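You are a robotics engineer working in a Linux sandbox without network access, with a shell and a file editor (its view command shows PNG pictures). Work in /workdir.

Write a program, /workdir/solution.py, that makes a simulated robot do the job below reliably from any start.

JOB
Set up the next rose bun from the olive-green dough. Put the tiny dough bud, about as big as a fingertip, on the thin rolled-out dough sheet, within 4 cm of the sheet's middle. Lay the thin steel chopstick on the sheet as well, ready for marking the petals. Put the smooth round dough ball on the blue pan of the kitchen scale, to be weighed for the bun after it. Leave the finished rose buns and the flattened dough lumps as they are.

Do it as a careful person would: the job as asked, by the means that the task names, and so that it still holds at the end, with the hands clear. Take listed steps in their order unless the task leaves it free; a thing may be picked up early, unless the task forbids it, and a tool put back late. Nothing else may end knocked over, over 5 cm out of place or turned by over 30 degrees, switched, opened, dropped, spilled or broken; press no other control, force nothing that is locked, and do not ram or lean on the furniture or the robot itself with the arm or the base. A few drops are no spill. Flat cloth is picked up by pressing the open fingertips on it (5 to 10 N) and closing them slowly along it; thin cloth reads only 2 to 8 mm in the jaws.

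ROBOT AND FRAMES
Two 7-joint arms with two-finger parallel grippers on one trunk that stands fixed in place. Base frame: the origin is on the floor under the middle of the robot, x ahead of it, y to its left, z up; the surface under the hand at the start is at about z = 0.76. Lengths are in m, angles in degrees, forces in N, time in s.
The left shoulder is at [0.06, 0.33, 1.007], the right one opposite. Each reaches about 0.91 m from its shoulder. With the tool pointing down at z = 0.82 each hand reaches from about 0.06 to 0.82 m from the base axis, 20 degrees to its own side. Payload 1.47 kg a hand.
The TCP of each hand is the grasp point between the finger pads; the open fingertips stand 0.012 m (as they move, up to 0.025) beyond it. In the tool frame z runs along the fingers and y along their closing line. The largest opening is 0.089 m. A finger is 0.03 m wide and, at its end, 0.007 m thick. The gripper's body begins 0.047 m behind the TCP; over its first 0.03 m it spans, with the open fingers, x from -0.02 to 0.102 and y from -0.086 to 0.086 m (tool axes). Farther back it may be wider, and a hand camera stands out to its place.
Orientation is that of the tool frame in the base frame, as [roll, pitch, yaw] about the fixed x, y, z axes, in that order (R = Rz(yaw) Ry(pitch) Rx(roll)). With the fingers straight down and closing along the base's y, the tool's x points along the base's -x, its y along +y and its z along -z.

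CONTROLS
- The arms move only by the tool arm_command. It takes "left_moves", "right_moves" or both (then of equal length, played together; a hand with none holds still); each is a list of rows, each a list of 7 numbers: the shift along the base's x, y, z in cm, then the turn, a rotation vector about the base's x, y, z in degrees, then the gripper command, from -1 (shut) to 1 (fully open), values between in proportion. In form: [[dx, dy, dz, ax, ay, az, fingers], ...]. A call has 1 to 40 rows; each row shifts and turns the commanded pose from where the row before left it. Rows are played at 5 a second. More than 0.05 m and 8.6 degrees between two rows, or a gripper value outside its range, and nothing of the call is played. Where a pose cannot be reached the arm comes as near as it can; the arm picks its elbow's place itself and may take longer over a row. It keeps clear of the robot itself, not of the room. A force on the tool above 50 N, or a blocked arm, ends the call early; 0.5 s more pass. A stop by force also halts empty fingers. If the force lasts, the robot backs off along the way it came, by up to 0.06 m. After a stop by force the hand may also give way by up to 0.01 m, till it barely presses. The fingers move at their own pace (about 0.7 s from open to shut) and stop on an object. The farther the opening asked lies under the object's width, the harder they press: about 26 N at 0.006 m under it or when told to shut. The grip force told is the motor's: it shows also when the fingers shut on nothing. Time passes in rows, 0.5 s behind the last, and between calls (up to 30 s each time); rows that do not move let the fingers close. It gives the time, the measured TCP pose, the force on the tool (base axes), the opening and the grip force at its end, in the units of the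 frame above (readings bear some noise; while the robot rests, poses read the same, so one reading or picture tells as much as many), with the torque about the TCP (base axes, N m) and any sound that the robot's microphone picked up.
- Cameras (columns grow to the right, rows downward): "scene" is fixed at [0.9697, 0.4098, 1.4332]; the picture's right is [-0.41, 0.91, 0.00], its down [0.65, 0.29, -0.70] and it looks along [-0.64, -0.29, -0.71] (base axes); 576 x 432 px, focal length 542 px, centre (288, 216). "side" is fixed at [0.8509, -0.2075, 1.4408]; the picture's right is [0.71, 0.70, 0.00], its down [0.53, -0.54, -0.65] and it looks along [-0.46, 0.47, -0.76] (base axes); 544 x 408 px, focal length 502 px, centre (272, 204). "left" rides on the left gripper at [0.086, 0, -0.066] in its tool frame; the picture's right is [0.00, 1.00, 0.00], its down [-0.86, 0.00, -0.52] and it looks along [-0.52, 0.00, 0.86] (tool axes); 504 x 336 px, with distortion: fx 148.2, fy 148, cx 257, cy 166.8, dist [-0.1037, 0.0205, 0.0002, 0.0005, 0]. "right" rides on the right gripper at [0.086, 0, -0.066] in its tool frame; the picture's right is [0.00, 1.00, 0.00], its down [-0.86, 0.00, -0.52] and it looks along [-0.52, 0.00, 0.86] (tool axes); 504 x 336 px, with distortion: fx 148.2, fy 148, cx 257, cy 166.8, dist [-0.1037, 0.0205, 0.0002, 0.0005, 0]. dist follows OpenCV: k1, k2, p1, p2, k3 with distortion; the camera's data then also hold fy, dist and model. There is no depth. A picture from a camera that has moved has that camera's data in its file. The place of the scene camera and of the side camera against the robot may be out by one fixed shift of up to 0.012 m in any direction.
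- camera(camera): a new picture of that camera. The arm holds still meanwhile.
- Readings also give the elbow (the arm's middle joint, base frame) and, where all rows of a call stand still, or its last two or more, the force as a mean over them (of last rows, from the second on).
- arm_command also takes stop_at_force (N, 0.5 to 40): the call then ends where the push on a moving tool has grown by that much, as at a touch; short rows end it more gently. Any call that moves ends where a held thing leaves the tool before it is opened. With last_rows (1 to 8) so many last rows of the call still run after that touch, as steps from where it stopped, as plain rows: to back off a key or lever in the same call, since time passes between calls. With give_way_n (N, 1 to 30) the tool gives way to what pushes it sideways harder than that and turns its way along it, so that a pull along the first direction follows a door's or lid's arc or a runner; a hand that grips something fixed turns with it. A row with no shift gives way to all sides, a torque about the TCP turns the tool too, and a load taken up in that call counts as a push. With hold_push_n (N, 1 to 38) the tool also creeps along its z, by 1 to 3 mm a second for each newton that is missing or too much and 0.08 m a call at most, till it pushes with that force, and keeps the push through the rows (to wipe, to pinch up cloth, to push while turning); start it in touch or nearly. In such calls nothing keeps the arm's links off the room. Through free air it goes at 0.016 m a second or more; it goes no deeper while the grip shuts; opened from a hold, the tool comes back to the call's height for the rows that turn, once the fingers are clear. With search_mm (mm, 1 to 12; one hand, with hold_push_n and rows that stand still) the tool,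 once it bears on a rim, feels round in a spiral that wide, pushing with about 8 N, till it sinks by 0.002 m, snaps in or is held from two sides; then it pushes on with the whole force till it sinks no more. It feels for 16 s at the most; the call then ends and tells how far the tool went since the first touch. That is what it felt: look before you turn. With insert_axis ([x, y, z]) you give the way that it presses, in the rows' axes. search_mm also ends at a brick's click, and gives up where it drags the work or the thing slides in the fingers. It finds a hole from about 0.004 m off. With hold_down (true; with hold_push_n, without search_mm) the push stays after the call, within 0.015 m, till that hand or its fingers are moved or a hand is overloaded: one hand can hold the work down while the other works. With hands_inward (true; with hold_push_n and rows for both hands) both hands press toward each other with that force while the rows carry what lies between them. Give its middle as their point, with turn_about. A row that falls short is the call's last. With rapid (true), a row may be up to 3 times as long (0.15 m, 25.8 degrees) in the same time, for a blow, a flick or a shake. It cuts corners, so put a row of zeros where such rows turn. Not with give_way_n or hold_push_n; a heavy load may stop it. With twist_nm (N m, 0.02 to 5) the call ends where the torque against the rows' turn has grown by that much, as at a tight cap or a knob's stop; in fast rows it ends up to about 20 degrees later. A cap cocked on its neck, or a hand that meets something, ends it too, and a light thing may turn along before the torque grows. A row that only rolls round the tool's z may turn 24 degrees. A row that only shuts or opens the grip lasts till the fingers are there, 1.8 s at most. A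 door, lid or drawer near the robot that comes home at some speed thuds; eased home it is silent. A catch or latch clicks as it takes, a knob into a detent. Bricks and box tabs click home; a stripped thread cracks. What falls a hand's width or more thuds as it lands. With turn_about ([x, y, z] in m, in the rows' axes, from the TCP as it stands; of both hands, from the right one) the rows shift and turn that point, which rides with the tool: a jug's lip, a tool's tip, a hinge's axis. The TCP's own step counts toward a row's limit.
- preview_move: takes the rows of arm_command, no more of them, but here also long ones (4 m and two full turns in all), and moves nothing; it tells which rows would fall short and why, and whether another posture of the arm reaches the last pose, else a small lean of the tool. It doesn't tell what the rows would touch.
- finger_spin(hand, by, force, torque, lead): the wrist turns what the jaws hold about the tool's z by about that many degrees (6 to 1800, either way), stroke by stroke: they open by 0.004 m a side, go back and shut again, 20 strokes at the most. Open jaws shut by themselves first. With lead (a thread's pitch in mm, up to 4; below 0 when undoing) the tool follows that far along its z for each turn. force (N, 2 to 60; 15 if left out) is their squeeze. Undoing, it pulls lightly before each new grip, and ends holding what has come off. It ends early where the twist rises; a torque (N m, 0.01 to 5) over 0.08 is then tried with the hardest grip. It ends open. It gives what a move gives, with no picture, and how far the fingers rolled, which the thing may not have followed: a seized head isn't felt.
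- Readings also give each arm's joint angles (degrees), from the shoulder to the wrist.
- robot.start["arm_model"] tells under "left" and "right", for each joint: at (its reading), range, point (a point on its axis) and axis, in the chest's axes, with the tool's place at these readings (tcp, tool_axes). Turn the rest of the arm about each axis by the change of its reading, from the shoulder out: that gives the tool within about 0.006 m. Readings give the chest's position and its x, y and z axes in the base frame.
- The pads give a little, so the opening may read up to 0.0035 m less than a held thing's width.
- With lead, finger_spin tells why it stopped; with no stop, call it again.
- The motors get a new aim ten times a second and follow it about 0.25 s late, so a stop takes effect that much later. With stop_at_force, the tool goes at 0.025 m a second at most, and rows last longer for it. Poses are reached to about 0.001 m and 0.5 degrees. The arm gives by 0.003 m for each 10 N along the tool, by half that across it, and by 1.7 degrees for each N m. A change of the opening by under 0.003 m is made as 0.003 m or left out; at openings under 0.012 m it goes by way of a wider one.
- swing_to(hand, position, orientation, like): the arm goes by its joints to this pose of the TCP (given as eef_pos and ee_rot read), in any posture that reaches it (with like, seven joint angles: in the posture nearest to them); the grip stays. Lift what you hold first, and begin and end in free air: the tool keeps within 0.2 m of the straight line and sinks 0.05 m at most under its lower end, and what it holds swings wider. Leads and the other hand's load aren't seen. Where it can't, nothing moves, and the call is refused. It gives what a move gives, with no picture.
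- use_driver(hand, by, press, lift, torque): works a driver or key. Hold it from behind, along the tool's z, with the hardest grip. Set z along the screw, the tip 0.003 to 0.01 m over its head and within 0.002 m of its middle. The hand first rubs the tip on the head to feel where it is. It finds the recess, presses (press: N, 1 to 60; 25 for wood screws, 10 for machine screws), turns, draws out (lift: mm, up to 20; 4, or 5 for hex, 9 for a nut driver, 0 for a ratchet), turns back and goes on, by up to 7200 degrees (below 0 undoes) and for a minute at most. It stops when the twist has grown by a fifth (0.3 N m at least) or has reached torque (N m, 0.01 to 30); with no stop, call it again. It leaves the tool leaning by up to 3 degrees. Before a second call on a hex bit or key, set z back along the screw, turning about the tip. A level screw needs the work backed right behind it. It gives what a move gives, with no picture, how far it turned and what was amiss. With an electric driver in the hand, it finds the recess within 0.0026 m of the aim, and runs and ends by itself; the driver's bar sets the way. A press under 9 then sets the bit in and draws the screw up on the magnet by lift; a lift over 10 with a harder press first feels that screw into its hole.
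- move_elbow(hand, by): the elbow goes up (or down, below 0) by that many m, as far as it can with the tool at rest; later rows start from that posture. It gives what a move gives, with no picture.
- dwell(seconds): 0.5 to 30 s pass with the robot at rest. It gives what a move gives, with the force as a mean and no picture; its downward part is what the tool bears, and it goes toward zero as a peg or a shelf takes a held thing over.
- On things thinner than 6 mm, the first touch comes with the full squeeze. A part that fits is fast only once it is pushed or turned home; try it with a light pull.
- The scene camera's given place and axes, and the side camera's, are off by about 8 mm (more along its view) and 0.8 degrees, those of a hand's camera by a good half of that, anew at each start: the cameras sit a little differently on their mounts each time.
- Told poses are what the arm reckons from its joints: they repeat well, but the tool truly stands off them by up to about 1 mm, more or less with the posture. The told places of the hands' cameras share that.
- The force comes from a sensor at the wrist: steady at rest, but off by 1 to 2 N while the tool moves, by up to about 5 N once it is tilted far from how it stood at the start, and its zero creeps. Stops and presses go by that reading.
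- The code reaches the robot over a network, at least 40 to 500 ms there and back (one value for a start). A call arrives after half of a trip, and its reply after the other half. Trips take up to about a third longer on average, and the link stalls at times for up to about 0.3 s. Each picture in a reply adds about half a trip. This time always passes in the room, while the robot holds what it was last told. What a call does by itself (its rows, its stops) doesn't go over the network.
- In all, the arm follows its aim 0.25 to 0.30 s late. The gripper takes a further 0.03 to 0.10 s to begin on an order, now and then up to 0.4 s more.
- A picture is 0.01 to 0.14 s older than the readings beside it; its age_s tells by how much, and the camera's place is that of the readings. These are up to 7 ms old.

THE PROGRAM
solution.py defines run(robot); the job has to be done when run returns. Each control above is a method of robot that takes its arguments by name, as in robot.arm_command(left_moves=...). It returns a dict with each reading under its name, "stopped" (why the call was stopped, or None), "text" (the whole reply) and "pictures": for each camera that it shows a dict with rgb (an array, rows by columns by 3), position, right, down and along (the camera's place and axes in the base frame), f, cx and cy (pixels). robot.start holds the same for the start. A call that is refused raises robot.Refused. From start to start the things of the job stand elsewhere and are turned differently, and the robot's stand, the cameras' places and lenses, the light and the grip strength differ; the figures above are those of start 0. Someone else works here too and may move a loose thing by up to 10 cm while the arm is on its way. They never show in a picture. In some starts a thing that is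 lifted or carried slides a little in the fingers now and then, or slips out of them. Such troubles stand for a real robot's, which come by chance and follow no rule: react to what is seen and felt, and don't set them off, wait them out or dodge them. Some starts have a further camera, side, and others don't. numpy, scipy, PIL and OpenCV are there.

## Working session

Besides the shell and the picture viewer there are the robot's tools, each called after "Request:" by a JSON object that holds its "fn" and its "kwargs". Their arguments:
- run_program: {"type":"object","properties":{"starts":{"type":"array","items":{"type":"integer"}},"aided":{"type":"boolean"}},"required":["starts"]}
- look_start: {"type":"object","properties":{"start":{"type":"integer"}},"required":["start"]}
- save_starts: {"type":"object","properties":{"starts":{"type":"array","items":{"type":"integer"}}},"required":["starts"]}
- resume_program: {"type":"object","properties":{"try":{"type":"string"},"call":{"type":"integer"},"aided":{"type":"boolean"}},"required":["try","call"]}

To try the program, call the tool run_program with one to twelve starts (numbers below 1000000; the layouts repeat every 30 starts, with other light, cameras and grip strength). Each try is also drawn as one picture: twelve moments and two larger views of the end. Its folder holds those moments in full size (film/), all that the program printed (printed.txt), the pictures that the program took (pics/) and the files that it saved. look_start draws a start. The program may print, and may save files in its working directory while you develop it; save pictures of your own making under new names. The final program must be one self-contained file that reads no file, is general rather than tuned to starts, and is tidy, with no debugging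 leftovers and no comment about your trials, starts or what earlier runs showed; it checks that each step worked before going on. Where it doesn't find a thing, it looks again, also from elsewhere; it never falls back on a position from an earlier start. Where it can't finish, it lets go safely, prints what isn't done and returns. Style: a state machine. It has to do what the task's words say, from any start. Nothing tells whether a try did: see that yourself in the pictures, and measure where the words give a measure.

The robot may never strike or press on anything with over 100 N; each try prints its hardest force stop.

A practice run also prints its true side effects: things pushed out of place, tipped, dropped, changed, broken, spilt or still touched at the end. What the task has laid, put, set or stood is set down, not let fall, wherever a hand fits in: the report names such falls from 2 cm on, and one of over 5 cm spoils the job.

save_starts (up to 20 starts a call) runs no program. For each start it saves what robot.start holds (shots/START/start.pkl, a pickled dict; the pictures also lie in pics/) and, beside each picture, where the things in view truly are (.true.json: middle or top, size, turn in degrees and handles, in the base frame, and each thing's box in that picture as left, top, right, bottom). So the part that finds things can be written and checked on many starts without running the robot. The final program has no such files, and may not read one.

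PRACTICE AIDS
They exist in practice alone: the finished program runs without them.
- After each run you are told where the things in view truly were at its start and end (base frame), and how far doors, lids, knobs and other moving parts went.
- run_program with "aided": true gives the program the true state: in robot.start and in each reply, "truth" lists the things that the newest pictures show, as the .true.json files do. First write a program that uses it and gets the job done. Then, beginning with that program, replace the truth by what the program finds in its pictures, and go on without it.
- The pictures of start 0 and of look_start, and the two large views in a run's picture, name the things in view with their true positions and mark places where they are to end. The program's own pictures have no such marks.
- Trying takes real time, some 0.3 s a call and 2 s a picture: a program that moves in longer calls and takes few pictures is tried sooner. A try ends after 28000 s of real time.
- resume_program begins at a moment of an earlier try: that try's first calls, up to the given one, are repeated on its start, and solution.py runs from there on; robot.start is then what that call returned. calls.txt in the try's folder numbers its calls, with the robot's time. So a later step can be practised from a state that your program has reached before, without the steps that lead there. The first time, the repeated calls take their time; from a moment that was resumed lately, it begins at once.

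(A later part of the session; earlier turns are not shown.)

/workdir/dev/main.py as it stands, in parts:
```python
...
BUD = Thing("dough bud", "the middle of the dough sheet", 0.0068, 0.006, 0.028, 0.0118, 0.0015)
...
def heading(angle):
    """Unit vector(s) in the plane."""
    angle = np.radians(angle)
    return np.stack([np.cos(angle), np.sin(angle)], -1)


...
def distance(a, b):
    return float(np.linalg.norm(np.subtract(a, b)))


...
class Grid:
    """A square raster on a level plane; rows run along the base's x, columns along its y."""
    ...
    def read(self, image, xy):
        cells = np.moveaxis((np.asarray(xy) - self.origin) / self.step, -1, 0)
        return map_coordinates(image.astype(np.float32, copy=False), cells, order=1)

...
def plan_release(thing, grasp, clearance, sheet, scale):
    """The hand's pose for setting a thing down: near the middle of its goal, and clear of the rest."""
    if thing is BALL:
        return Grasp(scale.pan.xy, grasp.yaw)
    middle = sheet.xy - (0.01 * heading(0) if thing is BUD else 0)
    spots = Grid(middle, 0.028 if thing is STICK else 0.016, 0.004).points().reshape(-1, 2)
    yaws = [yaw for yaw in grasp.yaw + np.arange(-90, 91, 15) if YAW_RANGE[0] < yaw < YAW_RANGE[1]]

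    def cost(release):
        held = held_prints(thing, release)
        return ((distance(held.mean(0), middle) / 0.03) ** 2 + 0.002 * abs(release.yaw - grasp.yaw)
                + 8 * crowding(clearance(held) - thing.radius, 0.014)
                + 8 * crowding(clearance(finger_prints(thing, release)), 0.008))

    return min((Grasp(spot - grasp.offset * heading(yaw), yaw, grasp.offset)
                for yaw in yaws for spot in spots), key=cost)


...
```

```bash
cd /workdir && cat dev/wrap.py dev/build.sh dev/res.py dev/pstat.py dev/ev.py; ls dev runs
```

```text
# ======== development logging (not part of the final program)
import pickle as _pk, time as _tm
_NAMES=('dough bud','dough ball','steel chopstick','dough sheet',"scale's pan")
class _Log:
    def __init__(s,r):
        s.r=r; s.start=r.start; s.Refused=r.Refused; s.txt=open('trace.txt','w'); s.log=[]; s.truth={}; s.last=r.start; s.state=''; s.job=None; s.states=[]; s.upd(r.start)
    def p(s,*a): print(*a,file=s.txt,flush=True)
    def upd(s,o):
        if 'left_eef_pos' in o: s.last=o
        tr=o.get('truth')
        if tr:
            if isinstance(tr,dict): tr=tr.get('things',tr)
            for t in tr:
                n=t['name']
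                if n in _NAMES:
                    k='top' if 'pan' in n else 'centre'
                    if n in s.truth and np.linalg.norm(np.subtract(t[k],s.truth[n][k]))>0.004: s.p('      TRUTH',n,s.truth[n][k],'->',t[k],t.get('yaw'))
                    s.truth[n]=t
        return o
    def say(s,a,o):
        ex=[l for l in o['text'].split('\n') if not l.startswith(('t:','left_','right_','chest','truth')) and 'allow a turn' not in l]
        s.p('   ',a,'| t',o['t'],o['left_eef_pos'],o['left_ee_rot'],'F',o['left_contact_force'],'w',o['left_opening'],'g',o['left_grip_force'],'j7',round(o['left_joint angles'][6]),(o['stopped'] or '')[:100],str(ex)[:200] if ex and not o['stopped'] else '')
    def arm_command(s,**k):
        o=s.upd(s.r.arm_command(**k)); r=np.array(k.get('left_moves') or k['right_moves'])
        s.say('rows %d %s w%.4f'%(len(r),np.round(r[:,:6].sum(0),1).tolist(),(r[-1,6]+1)/2*FULL_OPENING),o); return o
    def swing_to(s,**k):
        o=s.upd(s.r.swing_to(**k)); s.say('swing',o); return o
    def dwell(s,**k):
        o=s.upd(s.r.dwell(**k)); s.say('dwell',o); return o
    def camera(s,camera):
        o=s.upd(s.r.camera(camera=camera)); j=s.job
        tag='%d_%s_%s'%(len(s.log),s.state,j.thing.name.split()[-1] if j.thing else ''); s.p('    pic',tag)
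        s.log.append(dict(tag=tag,cam=camera,pic=o['pictures'][camera],state={k:v for k,v in s.last.items() if k not in('pictures','truth')},truth=dict(s.truth),shift=j.arm.camera_shift.copy(),holding=j.holding))
        return o
def _f(x):
    if isinstance(x,Sighting): return 'xy %s z%.3f s%.2f a%.1f'%(np.round(x.xy,4).tolist(),x.surface,x.score,x.angle)
    if isinstance(x,Grasp): return 'xy %s yaw%.1f off%.3f'%(np.round(x.xy,4).tolist(),x.yaw,x.offset)
    if isinstance(x,Patch): return str(np.round(x.xy,4).tolist())
    if isinstance(x,Scale): return _f(x.pan)
    if isinstance(x,np.ndarray): return str(np.round(x,4).tolist())
    return str(x)
def run(robot):
    L=_Log(robot); job=Job(L); L.job=job; G=globals(); keep={}
    def spy(n):
        f=keep[n]=G[n]
        def g(*a,**k):
            r=f(*a,**k); L.p('     ',n,*[t.name for t in a if isinstance(t,Thing)],'->',_f(r)); return r
        G[n]=g
    for n in('find_sheet','find_scale','find_round','find_stick','measure_camera_shift','plan_grasp','plan_release','way_is_free','dough_in_jaws','stands_over'): spy(n)
    def hook(st):
        f=getattr(job,st.name.lower())
        def g():
            L.state=st.name; L.p(st.name,job.thing.name if job.thing else ''); L.states.append(st.name[:2] if st.name in('PREPARE','CALIBRATE','SURVEY','AIM','GRASP','LIFT','CARRY','SET_DOWN','WITHDRAW') else st.name+(':'+job.thing.name.split()[-1] if st.name!='FIND' else '')); return f()
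        setattr(job,st.name.lower(),g)
    for st in State:
        if st is not State.DONE: hook(st)
    try:
        job.run()
        L.state='END'; L.camera('scene')
    finally:
        G.update(keep); _pk.dump(L.log,open('log.pkl','wb')); L.p('STATES',' '.join(L.states)); L.txt.close()
cd /workdir && cat dev/main.py dev/wrap.py > solution.py && python -c "import solution" && rm -rf __pycache__
import sys,glob,pickle,numpy as np,re
for d in sorted(glob.glob('runs/%s_*'%sys.argv[1]),key=lambda d:int(d.split('start')[1])):
    t=open(d+'/trace.txt').read(); L=pickle.load(open(d+'/log.pkl','rb')); T=L[-1]['truth']; out=''
    if T:
        c=lambda n:np.array(T[n]['centre']); sh=c('dough sheet'); s0=np.array([l for l in L if 'dough sheet' in l['truth']][0]['truth']['dough sheet']['corners'])
        out='bud %.0f stick %.0f z%.3f ball %.0f z%.3f sheetmove %.0f'%(np.linalg.norm((c('dough bud')-sh)[:2])*1e3,np.linalg.norm((c('steel chopstick')-sh)[:2])*1e3,c('steel chopstick')[2],np.linalg.norm(c('dough ball')[:2]-T["scale's pan"]['top'][:2])*1e3,c('dough ball')[2],abs(s0-T['dough sheet']['corners']).max()*1e3)
    st=t.split('STATES ')[1].strip().replace('FIND AI GR LI CA SE SU','ok').replace('PR CA SU ','')
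    print(d[5:],out,'|',st,'| pics',len(L),open(d+'/printed.txt').read().strip()[:200])
import sys; sys.path.insert(0,'dev')
from ev import *
from multiprocessing import Pool
import collections
cv2.setNumThreads(1)
S=mod('dev/main.py')
N={S.BUD:'dough bud',S.STICK:'steel chopstick',S.BALL:'dough ball'}
def one(d):
    L=pickle.load(open(d+'/log.pkl','rb')); out=[]; sheet=scale=None
    for l in L:
        if l['cam']!='left' or l['holding'] or not any(k in l['tag'] for k in('PREP','SURV','FIND')): continue
        v=S.View(l['pic'],l['shift'],l['state']['left_opening']); T=l['truth']
        if 'FIND' not in l['tag']: sheet=S.find_sheet(v) or sheet; scale=S.find_scale(v) or scale
        if 'PREP' in l['tag']: continue
        for t in S.THINGS:
            c=np.array(T[N[t]]['centre']); surf=S.PAN_TOP if c[2]>0.79 else S.TABLE
            f=lambda v,ar,r,su: S.find_stick(v,ar,r,su,scale,needed=0) if t is S.STICK else S.find_round(v,t,ar,r,su,sheet)
            pts=c[:2]+(np.linspace(-.08,.08,9)[:,None]*S.heading(T[N[t]]['yaw']) if t is S.STICK else (t.radius+0.003)*S.heading(np.arange(0,360,40)))
            vis=v.sample(pts[None],c[2])[1].mean()
            if vis>0.85:
                s=f(v,c[:2],0.02,surf); out.append((t.name,'pos'+('_sheet' if sheet.depth_of(c)>0 else '_pan' if c[2]>0.79 else ''),s.score if s else 0,d[5:]+':'+l['tag'],None if s is None else s.xy-c[:2]))
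            # negatives: hide the true thing
            keep=v.unhidden.copy(); col=v.colour.copy()
            pts=np.vstack([p+(t.radius+0.006)*S.heading(np.arange(0,360,30)) for p in (c[:2]+np.array([-.088,.088])[:,None]*S.heading(T[N[t]]['yaw']) if t is S.STICK else [c[:2]])])
            m=np.zeros_like(keep); cv2.fillConvexPoly(m,cv2.convexHull(v.pixels(S.at_height(pts,c[2])).astype(np.int32)),1); v.unhidden=keep*(1-m)
            for su,ar,r in((S.TABLE,v.footing(),0.24),(S.PAN_TOP,scale.pan.xy,0.07)):
                s=f(v,ar,r,su)
                if s and (su==S.PAN_TOP)==(scale.pan.depth_of(s.xy)>0): out.append((t.name,'neg',s.score,d[5:]+':'+l['tag'],s.xy-sheet.xy))
            v.unhidden=keep
    return out
if __name__=='__main__':
    D=[d for p in sys.argv[1:] for d in sorted(glob.glob('runs/%s*'%p))]
    R=sum(Pool(8).map(one,D),[]); G=collections.defaultdict(list)
    for r in R: G[r[:2]].append(r)
    for k in sorted(G):
        g=sorted(G[k],key=lambda r:r[2],reverse=k[1]=='neg'); sc=[r[2] for r in g]
        print(k,len(g),np.round(np.percentile(sc,[0,5,25,50,100]),2), '' if k[1]=='neg' else 'maxerr %.1f'%max(np.linalg.norm(r[4])*1e3 for r in g if r[4] is not None))
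        for r in g[:5]: print('      %.2f'%r[2],r[3],None if r[4] is None else np.round(r[4],3))
import sys,pickle,time,importlib.util,numpy as np,cv2,glob,json
sys.path.insert(0,'dev')
import geo
def mod(p='dev/p1_vision.py'):
    sp=importlib.util.spec_from_file_location('S',p); S=importlib.util.module_from_spec(sp); sys.modules['S']=S; sp.loader.exec_module(S); return S
dev:
base.py
build.sh
clut.py
col.py
crop.py
ev.py
fp.py
geo.py
m2.py
main.py
o1.py
o2.py
p1_vision.py
pstat.py
res.py
right.png
scene0.png
scene12.png
scene24.png
show.png
show.py
summ.py
t1.py
t2.py
tr.py
wrap.py

runs:
003_start0
004_start12
004_start20
004_start3
004_start7
005_start12
005_start20
005_start26
005_start29
005_start6
005_start7
006_start10
006_start3
006_start8
007_start12
007_start20
008_start1
008_start11
008_start13
008_start14
008_start2
008_start4
008_start5
008_start6
008_start7
008_start9
```

```bash
cd /workdir && python - <<'E'
s=open('dev/main.py').read()
s=s.replace("""    middle = sheet.xy - (0.01 * heading(0) if thing is BUD else 0)
    spots = Grid(middle, 0.028""","""    spots = Grid(sheet.xy, 0.028""")
s=s.replace("return ((distance(held.mean(0), middle) / 0.03)","return ((distance(held.mean(0), sheet.xy) / 0.03)")
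open('dev/main.py','w').write(s)
E
sh dev/build.sh; cat dev/fp.py; cat dev/show.py; cat dev/crop.py
```

```text
import sys; sys.path.insert(0,'dev')
from ev import *
S=mod('dev/main.py'); ims=[]
for a in sys.argv[1:]:
    r,tag,dx,dy=a.split(':'); l=[l for l in geo.load(r) if l['tag']==tag][0]
    v=S.View(l['pic'],l['shift'],l['state']['left_opening']); p=np.array(l['truth']['dough sheet']['centre'][:2])+[-0.004,0.003]+np.array([float(dx),float(dy)])
    G=S.Grid(p,0.075,0.0005); col,seen=v.sample(G.points(),S.TABLE+0.008); im=np.clip(col*180*(0.6+0.4*seen[...,None]),0,255).astype(np.uint8)
    cv2.drawMarker(im,(150,150),(255,0,0),0,8); cv2.putText(im,r+':'+tag,(3,12),0,0.4,(255,0,0),1); ims.append(im)
while len(ims)%5: ims.append(ims[0]*0)
cv2.imwrite('dev/show.png',np.vstack([np.hstack(ims[i:i+5]) for i in range(0,len(ims),5)])[...,::-1])
import pickle,sys,cv2,numpy as np
L=pickle.load(open(sys.argv[1]+'/log.pkl','rb'))
tags=sys.argv[3:] 
L=[l for l in L if l['cam'] in('left','right') and (not tags or l['tag'] in tags)]
n=int(sys.argv[2]); W=np.zeros((336*((len(L)+n-1)//n),504*n,3),np.uint8)
for i,l in enumerate(L):
    im=l['pic']['rgb'].copy(); cv2.putText(im,l['tag'],(5,15),0,0.5,(255,0,0),1)
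    W[336*(i//n):336*(i//n+1),504*(i%n):504*(i%n+1)]=im
cv2.imwrite('dev/show.png',W[...,::-1])
import pickle,sys,cv2,numpy as np
# usage: x0 y0 x1 y1 scale ncols run:tag[:idx] ...
x0,y0,x1,y1,sc,n=map(int,sys.argv[1:7]); ims=[]
for a in sys.argv[7:]:
    p=a.split(':'); L=[l for l in pickle.load(open('runs/'+p[0]+'/log.pkl','rb')) if l['tag']==p[1]]
    l=L[int(p[2]) if len(p)>2 else 0]
    im=cv2.resize(l['pic']['rgb'][y0:y1,x0:x1],None,fx=sc,fy=sc,interpolation=cv2.INTER_CUBIC); cv2.putText(im,a,(5,15),0,0.5,(255,0,0),1); ims.append(im)
while len(ims)%n: ims.append(ims[0]*0)
cv2.imwrite('dev/show.png',np.vstack([np.hstack(ims[i:i+n]) for i in range(0,len(ims),n)])[...,::-1])
```

Request:
{"fn": "run_program", "kwargs": {"starts": [100,101,102,103,104,105]}}

```text
start 100: the program ran to its end; ended at 161 s after 85 calls; force stops 0; side effects: none; picture: runs/009_start100/film.png
truly, at the start (base frame, m): dough bud middle [0.44, 0.13, 0.765]; dough sheet middle [0.531, 0.229, 0.761], its own corners [[0.482, 0.279, 0.761], [0.494, 0.169, 0.761], [0.599, 0.202, 0.761], [0.567, 0.291, 0.761]], 100% lying open; steel chopstick middle [0.693, 0.112, 0.763], turned -95.0 degrees; dough ball middle [0.64, 0.15, 0.774]; scale's pan top [0.547, 0.018, 0.795], turned -88.0 degrees; fresh rose bun middle [0.514, 0.402, 0.77]; fresh rose bun middle [0.495, 0.474, 0.771]; paper liner middle [0.511, 0.406, 0.76], its own corners [[0.482, 0.435, 0.76], [0.481, 0.377, 0.76], [0.54, 0.378, 0.76], [0.54, 0.436, 0.76]], 100% lying open; paper liner middle [0.498, 0.473, 0.76], its own corners [[0.468, 0.502, 0.76], [0.469, 0.444, 0.76], [0.527, 0.443, 0.76], [0.526, 0.501, 0.76]], 100% lying open; fresh rose bun middle [0.59, 0.398, 0.771]; fresh rose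 bun middle [0.576, 0.472, 0.771]; scale's TARE key middle [0.457, -0.011, 0.781], slid to -0.0 (shut 0.0, open 0.002); scale's ON key middle [0.459, -0.036, 0.781], slid to -0.0 (shut 0.0, open 0.002); paper liner middle [0.575, 0.468, 0.76], its own corners [[0.547, 0.497, 0.76], [0.545, 0.438, 0.76], [0.604, 0.44, 0.76], [0.604, 0.497, 0.76]], 100% lying open; paper liner middle [0.593, 0.397, 0.76], its own corners [[0.563, 0.426, 0.76], [0.565, 0.368, 0.76], [0.622, 0.368, 0.761], [0.621, 0.425, 0.76]], 100% lying open; kitchen scale middle [0.52, 0.013, 0.777], turned -90.0 degrees
truly, at the end (base frame, m): dough bud middle [0.52, 0.243, 0.768]; dough sheet middle [0.531, 0.229, 0.761], its own corners [[0.482, 0.279, 0.761], [0.494, 0.169, 0.761], [0.599, 0.202, 0.761], [0.567, 0.291, 0.761]], 100% lying open; steel chopstick middle [0.551, 0.216, 0.765], turned -111.0 degrees; dough ball middle [0.546, 0.02, 0.809]; scale's pan top [0.547, 0.017, 0.795], turned -89.0 degrees; kitchen scale middle [0.52, 0.013, 0.777], turned -90.0 degrees; scale's TARE key middle [0.457, -0.011, 0.781], slid to -0.0 (shut 0.0, open 0.002); scale's ON key middle [0.459, -0.036, 0.781], slid to -0.0 (shut 0.0, open 0.002); fresh rose bun middle [0.673, 0.237, 0.772]; paper liner middle [0.673, 0.24, 0.76], its own corners [[0.643, 0.27, 0.76], [0.644, 0.211, 0.76], [0.702, 0.211, 0.76], [0.702, 0.269, 0.76]], 100% lying open; fresh rose bun middle [0.685, 0.323, 0.773]; fresh rose bun middle [0.514, 0.402, 0.77]; paper liner middle [0.681, 0.322, 0.76], its own corners [[0.651, 0.351, 0.76], [0.652, 0.292, 0.76], [0.71, 0.292, 0.76], [0.709, 0.35, 0.76]], 100% lying open; fresh rose bun middle [0.59, 0.398, 0.771]; paper liner middle [0.511, 0.406, 0.76], its own corners [[0.482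, 0.435, 0.76], [0.481, 0.377, 0.76], [0.54, 0.378, 0.76], [0.54, 0.436, 0.76]], 100% lying open; paper liner middle [0.593, 0.397, 0.76], its own corners [[0.563, 0.426, 0.76], [0.565, 0.368, 0.76], [0.622, 0.368, 0.761], [0.621, 0.425, 0.76]], 100% lying open
truly, parts that move: scale's TARE key slides from 0 (shut) to 2 (open) mm: -0 at the start, -0 to -0 on the way, -0 at the end; scale's ON key slides from 0 (shut) to 2 (open) mm: -0 at the start, -0 to -0 on the way, -0 at the end

start 101: the program ran to its end; ended at 154 s after 85 calls; force stops 0; side effects: none; picture: runs/009_start101/film.png
truly, at the start (base frame, m): dough bud middle [0.39, 0.08, 0.765]; dough sheet middle [0.481, 0.179, 0.761], its own corners [[0.432, 0.229, 0.761], [0.444, 0.119, 0.761], [0.549, 0.152, 0.761], [0.517, 0.241, 0.761]], 100% lying open; steel chopstick middle [0.651, 0.059, 0.763], turned 94.0 degrees; dough ball middle [0.59, 0.1, 0.774]; scale's pan top [0.497, -0.032, 0.795], turned -88.0 degrees; fresh rose bun middle [0.464, 0.352, 0.77]; paper liner middle [0.461, 0.356, 0.76], its own corners [[0.432, 0.385, 0.76], [0.431, 0.327, 0.76], [0.49, 0.328, 0.76], [0.49, 0.386, 0.76]], 100% lying open; fresh rose bun middle [0.54, 0.348, 0.771]; fresh rose bun middle [0.445, 0.424, 0.771]; fresh rose bun middle [0.526, 0.422, 0.771]; paper liner middle [0.543, 0.347, 0.76], its own corners [[0.513, 0.376, 0.76], [0.515, 0.318, 0.76], [0.572, 0.318, 0.761], [0.571, 0.375, 0.76]], 100% lying open; paper liner middle [0.448, 0.423, 0.76], its own corners [[0.418, 0.452, 0.76], [0.419, 0.394, 0.76], [0.477, 0.393, 0.76], [0.476, 0.451, 0.76]], 100% lying open; paper liner middle [0.525, 0.418, 0.76], its own corners [[0.497, 0.447, 0.76], [0.495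, 0.388, 0.76], [0.554, 0.39, 0.76], [0.554, 0.447, 0.76]], 100% lying open; fresh rose bun middle [0.601, 0.349, 0.772]; scale's ON key middle [0.409, -0.086, 0.781], slid to -0.0 (shut 0.0, open 0.002); scale's TARE key middle [0.407, -0.061, 0.781], slid to -0.0 (shut 0.0, open 0.002)
truly, at the end (base frame, m): dough bud middle [0.467, 0.196, 0.769]; dough sheet middle [0.481, 0.179, 0.761], its own corners [[0.432, 0.229, 0.761], [0.444, 0.119, 0.761], [0.549, 0.152, 0.761], [0.517, 0.241, 0.761]], 100% lying open; steel chopstick middle [0.486, 0.166, 0.765], turned 79.0 degrees; dough ball middle [0.494, -0.034, 0.809]; scale's pan top [0.497, -0.032, 0.795], turned -88.0 degrees; kitchen scale middle [0.47, -0.037, 0.777], turned -90.0 degrees; scale's TARE key middle [0.407, -0.061, 0.781], slid to -0.0 (shut 0.0, open 0.002); scale's ON key middle [0.409, -0.086, 0.781], slid to -0.0 (shut 0.0, open 0.002); fresh rose bun middle [0.623, 0.187, 0.772]; paper liner middle [0.623, 0.19, 0.76], its own corners [[0.593, 0.22, 0.76], [0.594, 0.161, 0.76], [0.652, 0.161, 0.76], [0.652, 0.219, 0.76]], 100% lying open; fresh rose bun middle [0.635, 0.273, 0.773]; fresh rose bun middle [0.464, 0.352, 0.77]; paper liner middle [0.631, 0.272, 0.76], its own corners [[0.601, 0.301, 0.76], [0.602, 0.242, 0.76], [0.66, 0.242, 0.76], [0.659, 0.3, 0.76]], 100% lying open; fresh rose bun middle [0.54, 0.348, 0.771]; paper liner middle [0.461, 0.356, 0.76], its own corners [[0.432, 0.385, 0.76], [0.431, 0.327, 0.76], [0.49, 0.328, 0.76], [0.49, 0.386, 0.76]], 100% lying open; dough piece middle [0.729, 0.117, 0.768]
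truly, parts that move: scale's ON key slides from 0 (shut) to 2 (open) mm: -0 at the start, -0 to -0 on the way, -0 at the end; scale's TARE key slides from 0 (shut) to 2 (open) mm: -0 at the start, -0 to -0 on the way, -0 at the end

start 102: the program ran to its end; ended at 174 s after 85 calls; force stops 0; side effects: none; picture: runs/009_start102/film.png
truly, at the start (base frame, m): dough bud middle [0.44, 0.08, 0.765]; dough sheet middle [0.531, 0.179, 0.761], its own corners [[0.482, 0.229, 0.761], [0.494, 0.119, 0.761], [0.599, 0.152, 0.761], [0.567, 0.241, 0.761]], 100% lying open; steel chopstick middle [0.7, 0.017, 0.763], turned -97.0 degrees; dough ball middle [0.64, 0.1, 0.774]; scale's pan top [0.547, -0.032, 0.795], turned -88.0 degrees; scale's ON key middle [0.459, -0.086, 0.781], slid to -0.0 (shut 0.0, open 0.002); scale's TARE key middle [0.457, -0.061, 0.781], slid to -0.0 (shut 0.0, open 0.002); kitchen scale middle [0.52, -0.037, 0.777], turned -90.0 degrees; fresh rose bun middle [0.495, 0.424, 0.771]; paper liner middle [0.498, 0.423, 0.76], its own corners [[0.468, 0.452, 0.76], [0.469, 0.394, 0.76], [0.527, 0.393, 0.76], [0.526, 0.451, 0.76]], 100% lying open; fresh rose bun middle [0.514, 0.352, 0.77]; fresh rose bun middle [0.576, 0.422, 0.771]; paper liner middle [0.511, 0.356, 0.76], its own corners [[0.482, 0.385, 0.76], [0.481, 0.327, 0.76], [0.54, 0.328, 0.76], [0.54, 0.386, 0.76]], 100% lying open; paper liner middle [0.575, 0.418, 0.76], its own corners [[0.547, 0.447, 0.76], [0.545, 0.388, 0.76], [0.604, 0.39, 0.76], [0.604, 0.447, 0.76]], 100% lying open; fresh rose bun middle [0.59, 0.348, 0.771]; paper liner middle [0.593, 0.347, 0.76], its own corners [[0.563, 0.376, 0.76], [0.565, 0.318, 0.76], [0.622, 0.318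, 0.761], [0.621, 0.375, 0.76]], 100% lying open
truly, at the end (base frame, m): dough bud middle [0.52, 0.199, 0.769]; dough sheet middle [0.531, 0.179, 0.761], its own corners [[0.482, 0.229, 0.761], [0.494, 0.119, 0.761], [0.599, 0.152, 0.761], [0.567, 0.241, 0.761]], 100% lying open; steel chopstick middle [0.529, 0.178, 0.765], turned -156.0 degrees; dough ball middle [0.545, -0.032, 0.809]; scale's pan top [0.547, -0.032, 0.795], turned -88.0 degrees; kitchen scale middle [0.52, -0.037, 0.777], turned -90.0 degrees; scale's TARE key middle [0.457, -0.061, 0.781], slid to -0.0 (shut 0.0, open 0.002); scale's ON key middle [0.459, -0.086, 0.781], slid to -0.0 (shut 0.0, open 0.002); fresh rose bun middle [0.673, 0.187, 0.772]; paper liner middle [0.673, 0.19, 0.76], its own corners [[0.643, 0.22, 0.76], [0.644, 0.161, 0.76], [0.702, 0.161, 0.76], [0.702, 0.219, 0.76]], 100% lying open; fresh rose bun middle [0.685, 0.273, 0.773]; fresh rose bun middle [0.514, 0.352, 0.77]; paper liner middle [0.681, 0.272, 0.76], its own corners [[0.651, 0.301, 0.76], [0.652, 0.242, 0.76], [0.71, 0.242, 0.76], [0.709, 0.3, 0.76]], 100% lying open; fresh rose bun middle [0.59, 0.348, 0.771]; paper liner middle [0.511, 0.356, 0.76], its own corners [[0.482, 0.385, 0.76], [0.481, 0.327, 0.76], [0.54, 0.328, 0.76], [0.54, 0.386, 0.76]], 100% lying open; paper liner middle [0.593, 0.347, 0.76], its own corners [[0.563, 0.376, 0.76], [0.565, 0.318, 0.76], [0.622, 0.318, 0.761], [0.621, 0.375, 0.76]], 100% lying open
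truly, parts that move: scale's ON key slides from 0 (shut) to 2 (open) mm: -0 at the start, -0 to -0 on the way, -0 at the end; scale's TARE key slides from 0 (shut) to 2 (open) mm: -0 at the start, -0 to -0 on the way, -0 at the end

start 103: the program ran to its end; ended at 177 s after 85 calls; force stops 0; side effects: none; picture: runs/009_start103/film.png
truly, at the start (base frame, m): dough bud middle [0.34, 0.08, 0.765]; dough sheet middle [0.431, 0.178, 0.761], its own corners [[0.382, 0.229, 0.761], [0.394, 0.119, 0.761], [0.499, 0.152, 0.761], [0.467, 0.241, 0.761]], 100% lying open; steel chopstick middle [0.585, 0.013, 0.763], turned 94.0 degrees; dough ball middle [0.54, 0.1, 0.774]; scale's pan top [0.447, -0.033, 0.795], turned -89.0 degrees; kitchen scale middle [0.42, -0.037, 0.777], turned -90.0 degrees; scale's ON key middle [0.359, -0.086, 0.781], slid to -0.0 (shut 0.0, open 0.002); scale's TARE key middle [0.357, -0.061, 0.781], slid to -0.0 (shut 0.0, open 0.002); fresh rose bun middle [0.415, 0.352, 0.77]; fresh rose bun middle [0.49, 0.348, 0.771]; paper liner middle [0.411, 0.356, 0.76], its own corners [[0.382, 0.385, 0.76], [0.382, 0.327, 0.76], [0.44, 0.328, 0.76], [0.441, 0.386, 0.76]], 100% lying open; fresh rose bun middle [0.395, 0.424, 0.771]; paper liner middle [0.493, 0.347, 0.76], its own corners [[0.463, 0.376, 0.76], [0.465, 0.318, 0.76], [0.522, 0.318, 0.761], [0.521, 0.375, 0.76]], 100% lying open; fresh rose bun middle [0.476, 0.422, 0.771]; paper liner middle [0.398, 0.422, 0.76], its own corners [[0.368, 0.452, 0.76], [0.369, 0.394, 0.76], [0.427, 0.393, 0.76], [0.426, 0.451, 0.76]], 100% lying open; fresh rose bun middle [0.551, 0.349, 0.772]
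truly, at the end (base frame, m): dough bud middle [0.422, 0.194, 0.769]; dough sheet middle [0.431, 0.178, 0.761], its own corners [[0.382, 0.229, 0.761], [0.394, 0.119, 0.761], [0.499, 0.152, 0.761], [0.467, 0.241, 0.761]], 100% lying open; steel chopstick middle [0.44, 0.161, 0.765], turned 80.0 degrees; dough ball middle [0.446, -0.034, 0.809]; scale's pan top [0.447, -0.033, 0.795], turned -89.0 degrees; kitchen scale middle [0.42, -0.037, 0.777], turned -90.0 degrees; scale's TARE key middle [0.357, -0.061, 0.781], slid to -0.0 (shut 0.0, open 0.002); scale's ON key middle [0.359, -0.086, 0.781], slid to -0.0 (shut 0.0, open 0.002); fresh rose bun middle [0.573, 0.187, 0.772]; paper liner middle [0.573, 0.19, 0.76], its own corners [[0.543, 0.22, 0.76], [0.544, 0.161, 0.76], [0.602, 0.161, 0.76], [0.602, 0.219, 0.76]], 100% lying open; fresh rose bun middle [0.585, 0.273, 0.773]; fresh rose bun middle [0.415, 0.352, 0.77]; paper liner middle [0.581, 0.271, 0.76], its own corners [[0.551, 0.301, 0.76], [0.552, 0.242, 0.76], [0.61, 0.242, 0.76], [0.609, 0.3, 0.76]], 100% lying open; fresh rose bun middle [0.49, 0.348, 0.771]; paper liner middle [0.411, 0.356, 0.76], its own corners [[0.382, 0.385, 0.76], [0.382, 0.327, 0.76], [0.44, 0.328, 0.76], [0.441, 0.386, 0.76]], 100% lying open; dough piece middle [0.679, 0.117, 0.768]
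truly, parts that move: scale's ON key slides from 0 (shut) to 2 (open) mm: -0 at the start, -0 to -0 on the way, -0 at the end; scale's TARE key slides from 0 (shut) to 2 (open) mm: -0 at the start, -0 to -0 on the way, -0 at the end

start 104: the program ran to its end; ended at 179 s after 81 calls; force stops 0; side effects: none; picture: runs/009_start104/film.png
truly, at the start (base frame, m): dough bud middle [0.39, 0.08, 0.765]; dough sheet middle [0.481, 0.179, 0.761], its own corners [[0.432, 0.229, 0.761], [0.444, 0.119, 0.761], [0.549, 0.152, 0.761], [0.517, 0.241, 0.761]], 100% lying open; steel chopstick middle [0.631, 0.024, 0.763], turned 88.0 degrees; dough ball middle [0.59, 0.1, 0.774]; scale's pan top [0.497, -0.032, 0.795], turned -88.0 degrees; kitchen scale middle [0.47, -0.037, 0.777], turned -90.0 degrees; scale's TARE key middle [0.407, -0.061, 0.781], slid to -0.0 (shut 0.0, open 0.002); scale's ON key middle [0.409, -0.086, 0.781], slid to -0.0 (shut 0.0, open 0.002); fresh rose bun middle [0.464, 0.352, 0.77]; paper liner middle [0.461, 0.356, 0.76], its own corners [[0.432, 0.385, 0.76], [0.431, 0.327, 0.76], [0.49, 0.328, 0.76], [0.49, 0.386, 0.76]], 100% lying open; fresh rose bun middle [0.54, 0.348, 0.771]; paper liner middle [0.543, 0.347, 0.76], its own corners [[0.513, 0.376, 0.76], [0.515, 0.318, 0.76], [0.572, 0.318, 0.761], [0.571, 0.375, 0.76]], 100% lying open; fresh rose bun middle [0.445, 0.424, 0.771]; paper liner middle [0.448, 0.423, 0.76], its own corners [[0.418, 0.452, 0.76], [0.419, 0.394, 0.76], [0.477, 0.393, 0.76], [0.476, 0.451, 0.76]], 100% lying open; fresh rose bun middle [0.526, 0.422, 0.771]; fresh rose bun middle [0.601, 0.349, 0.772]
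truly, at the end (base frame, m): dough bud middle [0.472, 0.193, 0.769]; dough sheet middle [0.481, 0.179, 0.761], its own corners [[0.432, 0.229, 0.761], [0.444, 0.119, 0.761], [0.549, 0.152, 0.761], [0.517, 0.241, 0.761]], 100% lying open; steel chopstick middle [0.492, 0.165, 0.765], turned 43.0 degrees; dough ball middle [0.496, -0.032, 0.809]; scale's pan top [0.497, -0.032, 0.795], turned -88.0 degrees; kitchen scale middle [0.47, -0.037, 0.777], turned -90.0 degrees; scale's TARE key middle [0.407, -0.061, 0.781], slid to -0.0 (shut 0.0, open 0.002); scale's ON key middle [0.409, -0.086, 0.781], slid to -0.0 (shut 0.0, open 0.002); fresh rose bun middle [0.623, 0.187, 0.772]; paper liner middle [0.623, 0.19, 0.76], its own corners [[0.593, 0.22, 0.76], [0.594, 0.161, 0.76], [0.652, 0.161, 0.76], [0.652, 0.219, 0.76]], 100% lying open; fresh rose bun middle [0.635, 0.273, 0.773]; fresh rose bun middle [0.464, 0.352, 0.77]; paper liner middle [0.631, 0.272, 0.76], its own corners [[0.601, 0.301, 0.76], [0.602, 0.242, 0.76], [0.66, 0.242, 0.76], [0.659, 0.3, 0.76]], 100% lying open; fresh rose bun middle [0.54, 0.348, 0.771]; paper liner middle [0.461, 0.356, 0.76], its own corners [[0.432, 0.385, 0.76], [0.431, 0.327, 0.76], [0.49, 0.328, 0.76], [0.49, 0.386, 0.76]], 100% lying open; dough piece middle [0.729, 0.117, 0.768]
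truly, parts that move: scale's TARE key slides from 0 (shut) to 2 (open) mm: -0 at the start, -0 to -0 on the way, -0 at the end; scale's ON key slides from 0 (shut) to 2 (open) mm: -0 at the start, -0 to -0 on the way, -0 at the end

start 105: the program ran to its end; ended at 175 s after 85 calls; force stops 0; side effects: none; picture: runs/009_start105/film.png
truly, at the start (base frame, m): dough bud middle [0.34, 0.08, 0.765]; dough sheet middle [0.431, 0.178, 0.761], its own corners [[0.382, 0.229, 0.761], [0.394, 0.119, 0.761], [0.499, 0.152, 0.761], [0.467, 0.241, 0.761]], 100% lying open; steel chopstick middle [0.604, -0.012, 0.763], turned -92.0 degrees; dough ball middle [0.54, 0.1, 0.774]; scale's pan top [0.447, -0.033, 0.795], turned -89.0 degrees; fresh rose bun middle [0.49, 0.348, 0.771]; fresh rose bun middle [0.551, 0.349, 0.772]; fresh rose bun middle [0.476, 0.422, 0.771]; fresh rose bun middle [0.558, 0.424, 0.771]; paper liner middle [0.493, 0.347, 0.76], its own corners [[0.463, 0.376, 0.76], [0.465, 0.318, 0.76], [0.522, 0.318, 0.761], [0.521, 0.375, 0.76]], 100% lying open; paper liner middle [0.475, 0.418, 0.76], its own corners [[0.447, 0.447, 0.76], [0.445, 0.388, 0.76], [0.504, 0.389, 0.76], [0.504, 0.447, 0.76]], 100% lying open; paper liner middle [0.556, 0.416, 0.76], its own corners [[0.527, 0.445, 0.76], [0.527, 0.387, 0.76], [0.585, 0.387, 0.76], [0.585, 0.444, 0.76]], 100% lying open; paper liner middle [0.551, 0.346, 0.76], its own corners [[0.522, 0.375, 0.76], [0.522, 0.317, 0.76], [0.58, 0.317, 0.76], [0.58, 0.375, 0.76]], 100% lying open; fresh rose bun middle [0.415, 0.352, 0.77]; fresh rose bun middle [0.631, 0.419, 0.771]; fresh rose bun middle [0.395, 0.424, 0.771]
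truly, at the end (base frame, m): dough bud middle [0.42, 0.171, 0.768]; dough sheet middle [0.431, 0.178, 0.761], its own corners [[0.382, 0.229, 0.761], [0.394, 0.119, 0.761], [0.499, 0.152, 0.761], [0.467, 0.241, 0.761]], 100% lying open; steel chopstick middle [0.436, 0.2, 0.765], turned -77.0 degrees; dough ball middle [0.446, -0.033, 0.809]; scale's pan top [0.447, -0.033, 0.795], turned -89.0 degrees; kitchen scale middle [0.42, -0.037, 0.777], turned -90.0 degrees; scale's TARE key middle [0.357, -0.061, 0.781], slid to -0.0 (shut 0.0, open 0.002); scale's ON key middle [0.359, -0.086, 0.781], slid to -0.0 (shut 0.0, open 0.002); fresh rose bun middle [0.573, 0.187, 0.772]; paper liner middle [0.573, 0.19, 0.76], its own corners [[0.543, 0.22, 0.76], [0.544, 0.161, 0.76], [0.602, 0.161, 0.76], [0.602, 0.219, 0.76]], 100% lying open; fresh rose bun middle [0.585, 0.273, 0.773]; fresh rose bun middle [0.415, 0.352, 0.77]; paper liner middle [0.581, 0.271, 0.76], its own corners [[0.551, 0.301, 0.76], [0.552, 0.242, 0.76], [0.61, 0.242, 0.76], [0.609, 0.3, 0.76]], 100% lying open; fresh rose bun middle [0.49, 0.348, 0.771]; paper liner middle [0.411, 0.356, 0.76], its own corners [[0.382, 0.385, 0.76], [0.382, 0.327, 0.76], [0.44, 0.328, 0.76], [0.441, 0.386, 0.76]], 100% lying open; dough piece middle [0.679, 0.117, 0.768]
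truly, parts that move: scale's TARE key slides from 0 (shut) to 2 (open) mm: -0 at the start, -0 to -0 on the way, -0 at the end; scale's ON key slides from 0 (shut) to 2 (open) mm: -0 at the start, -0 to -0 on the way, -0 at the end
```

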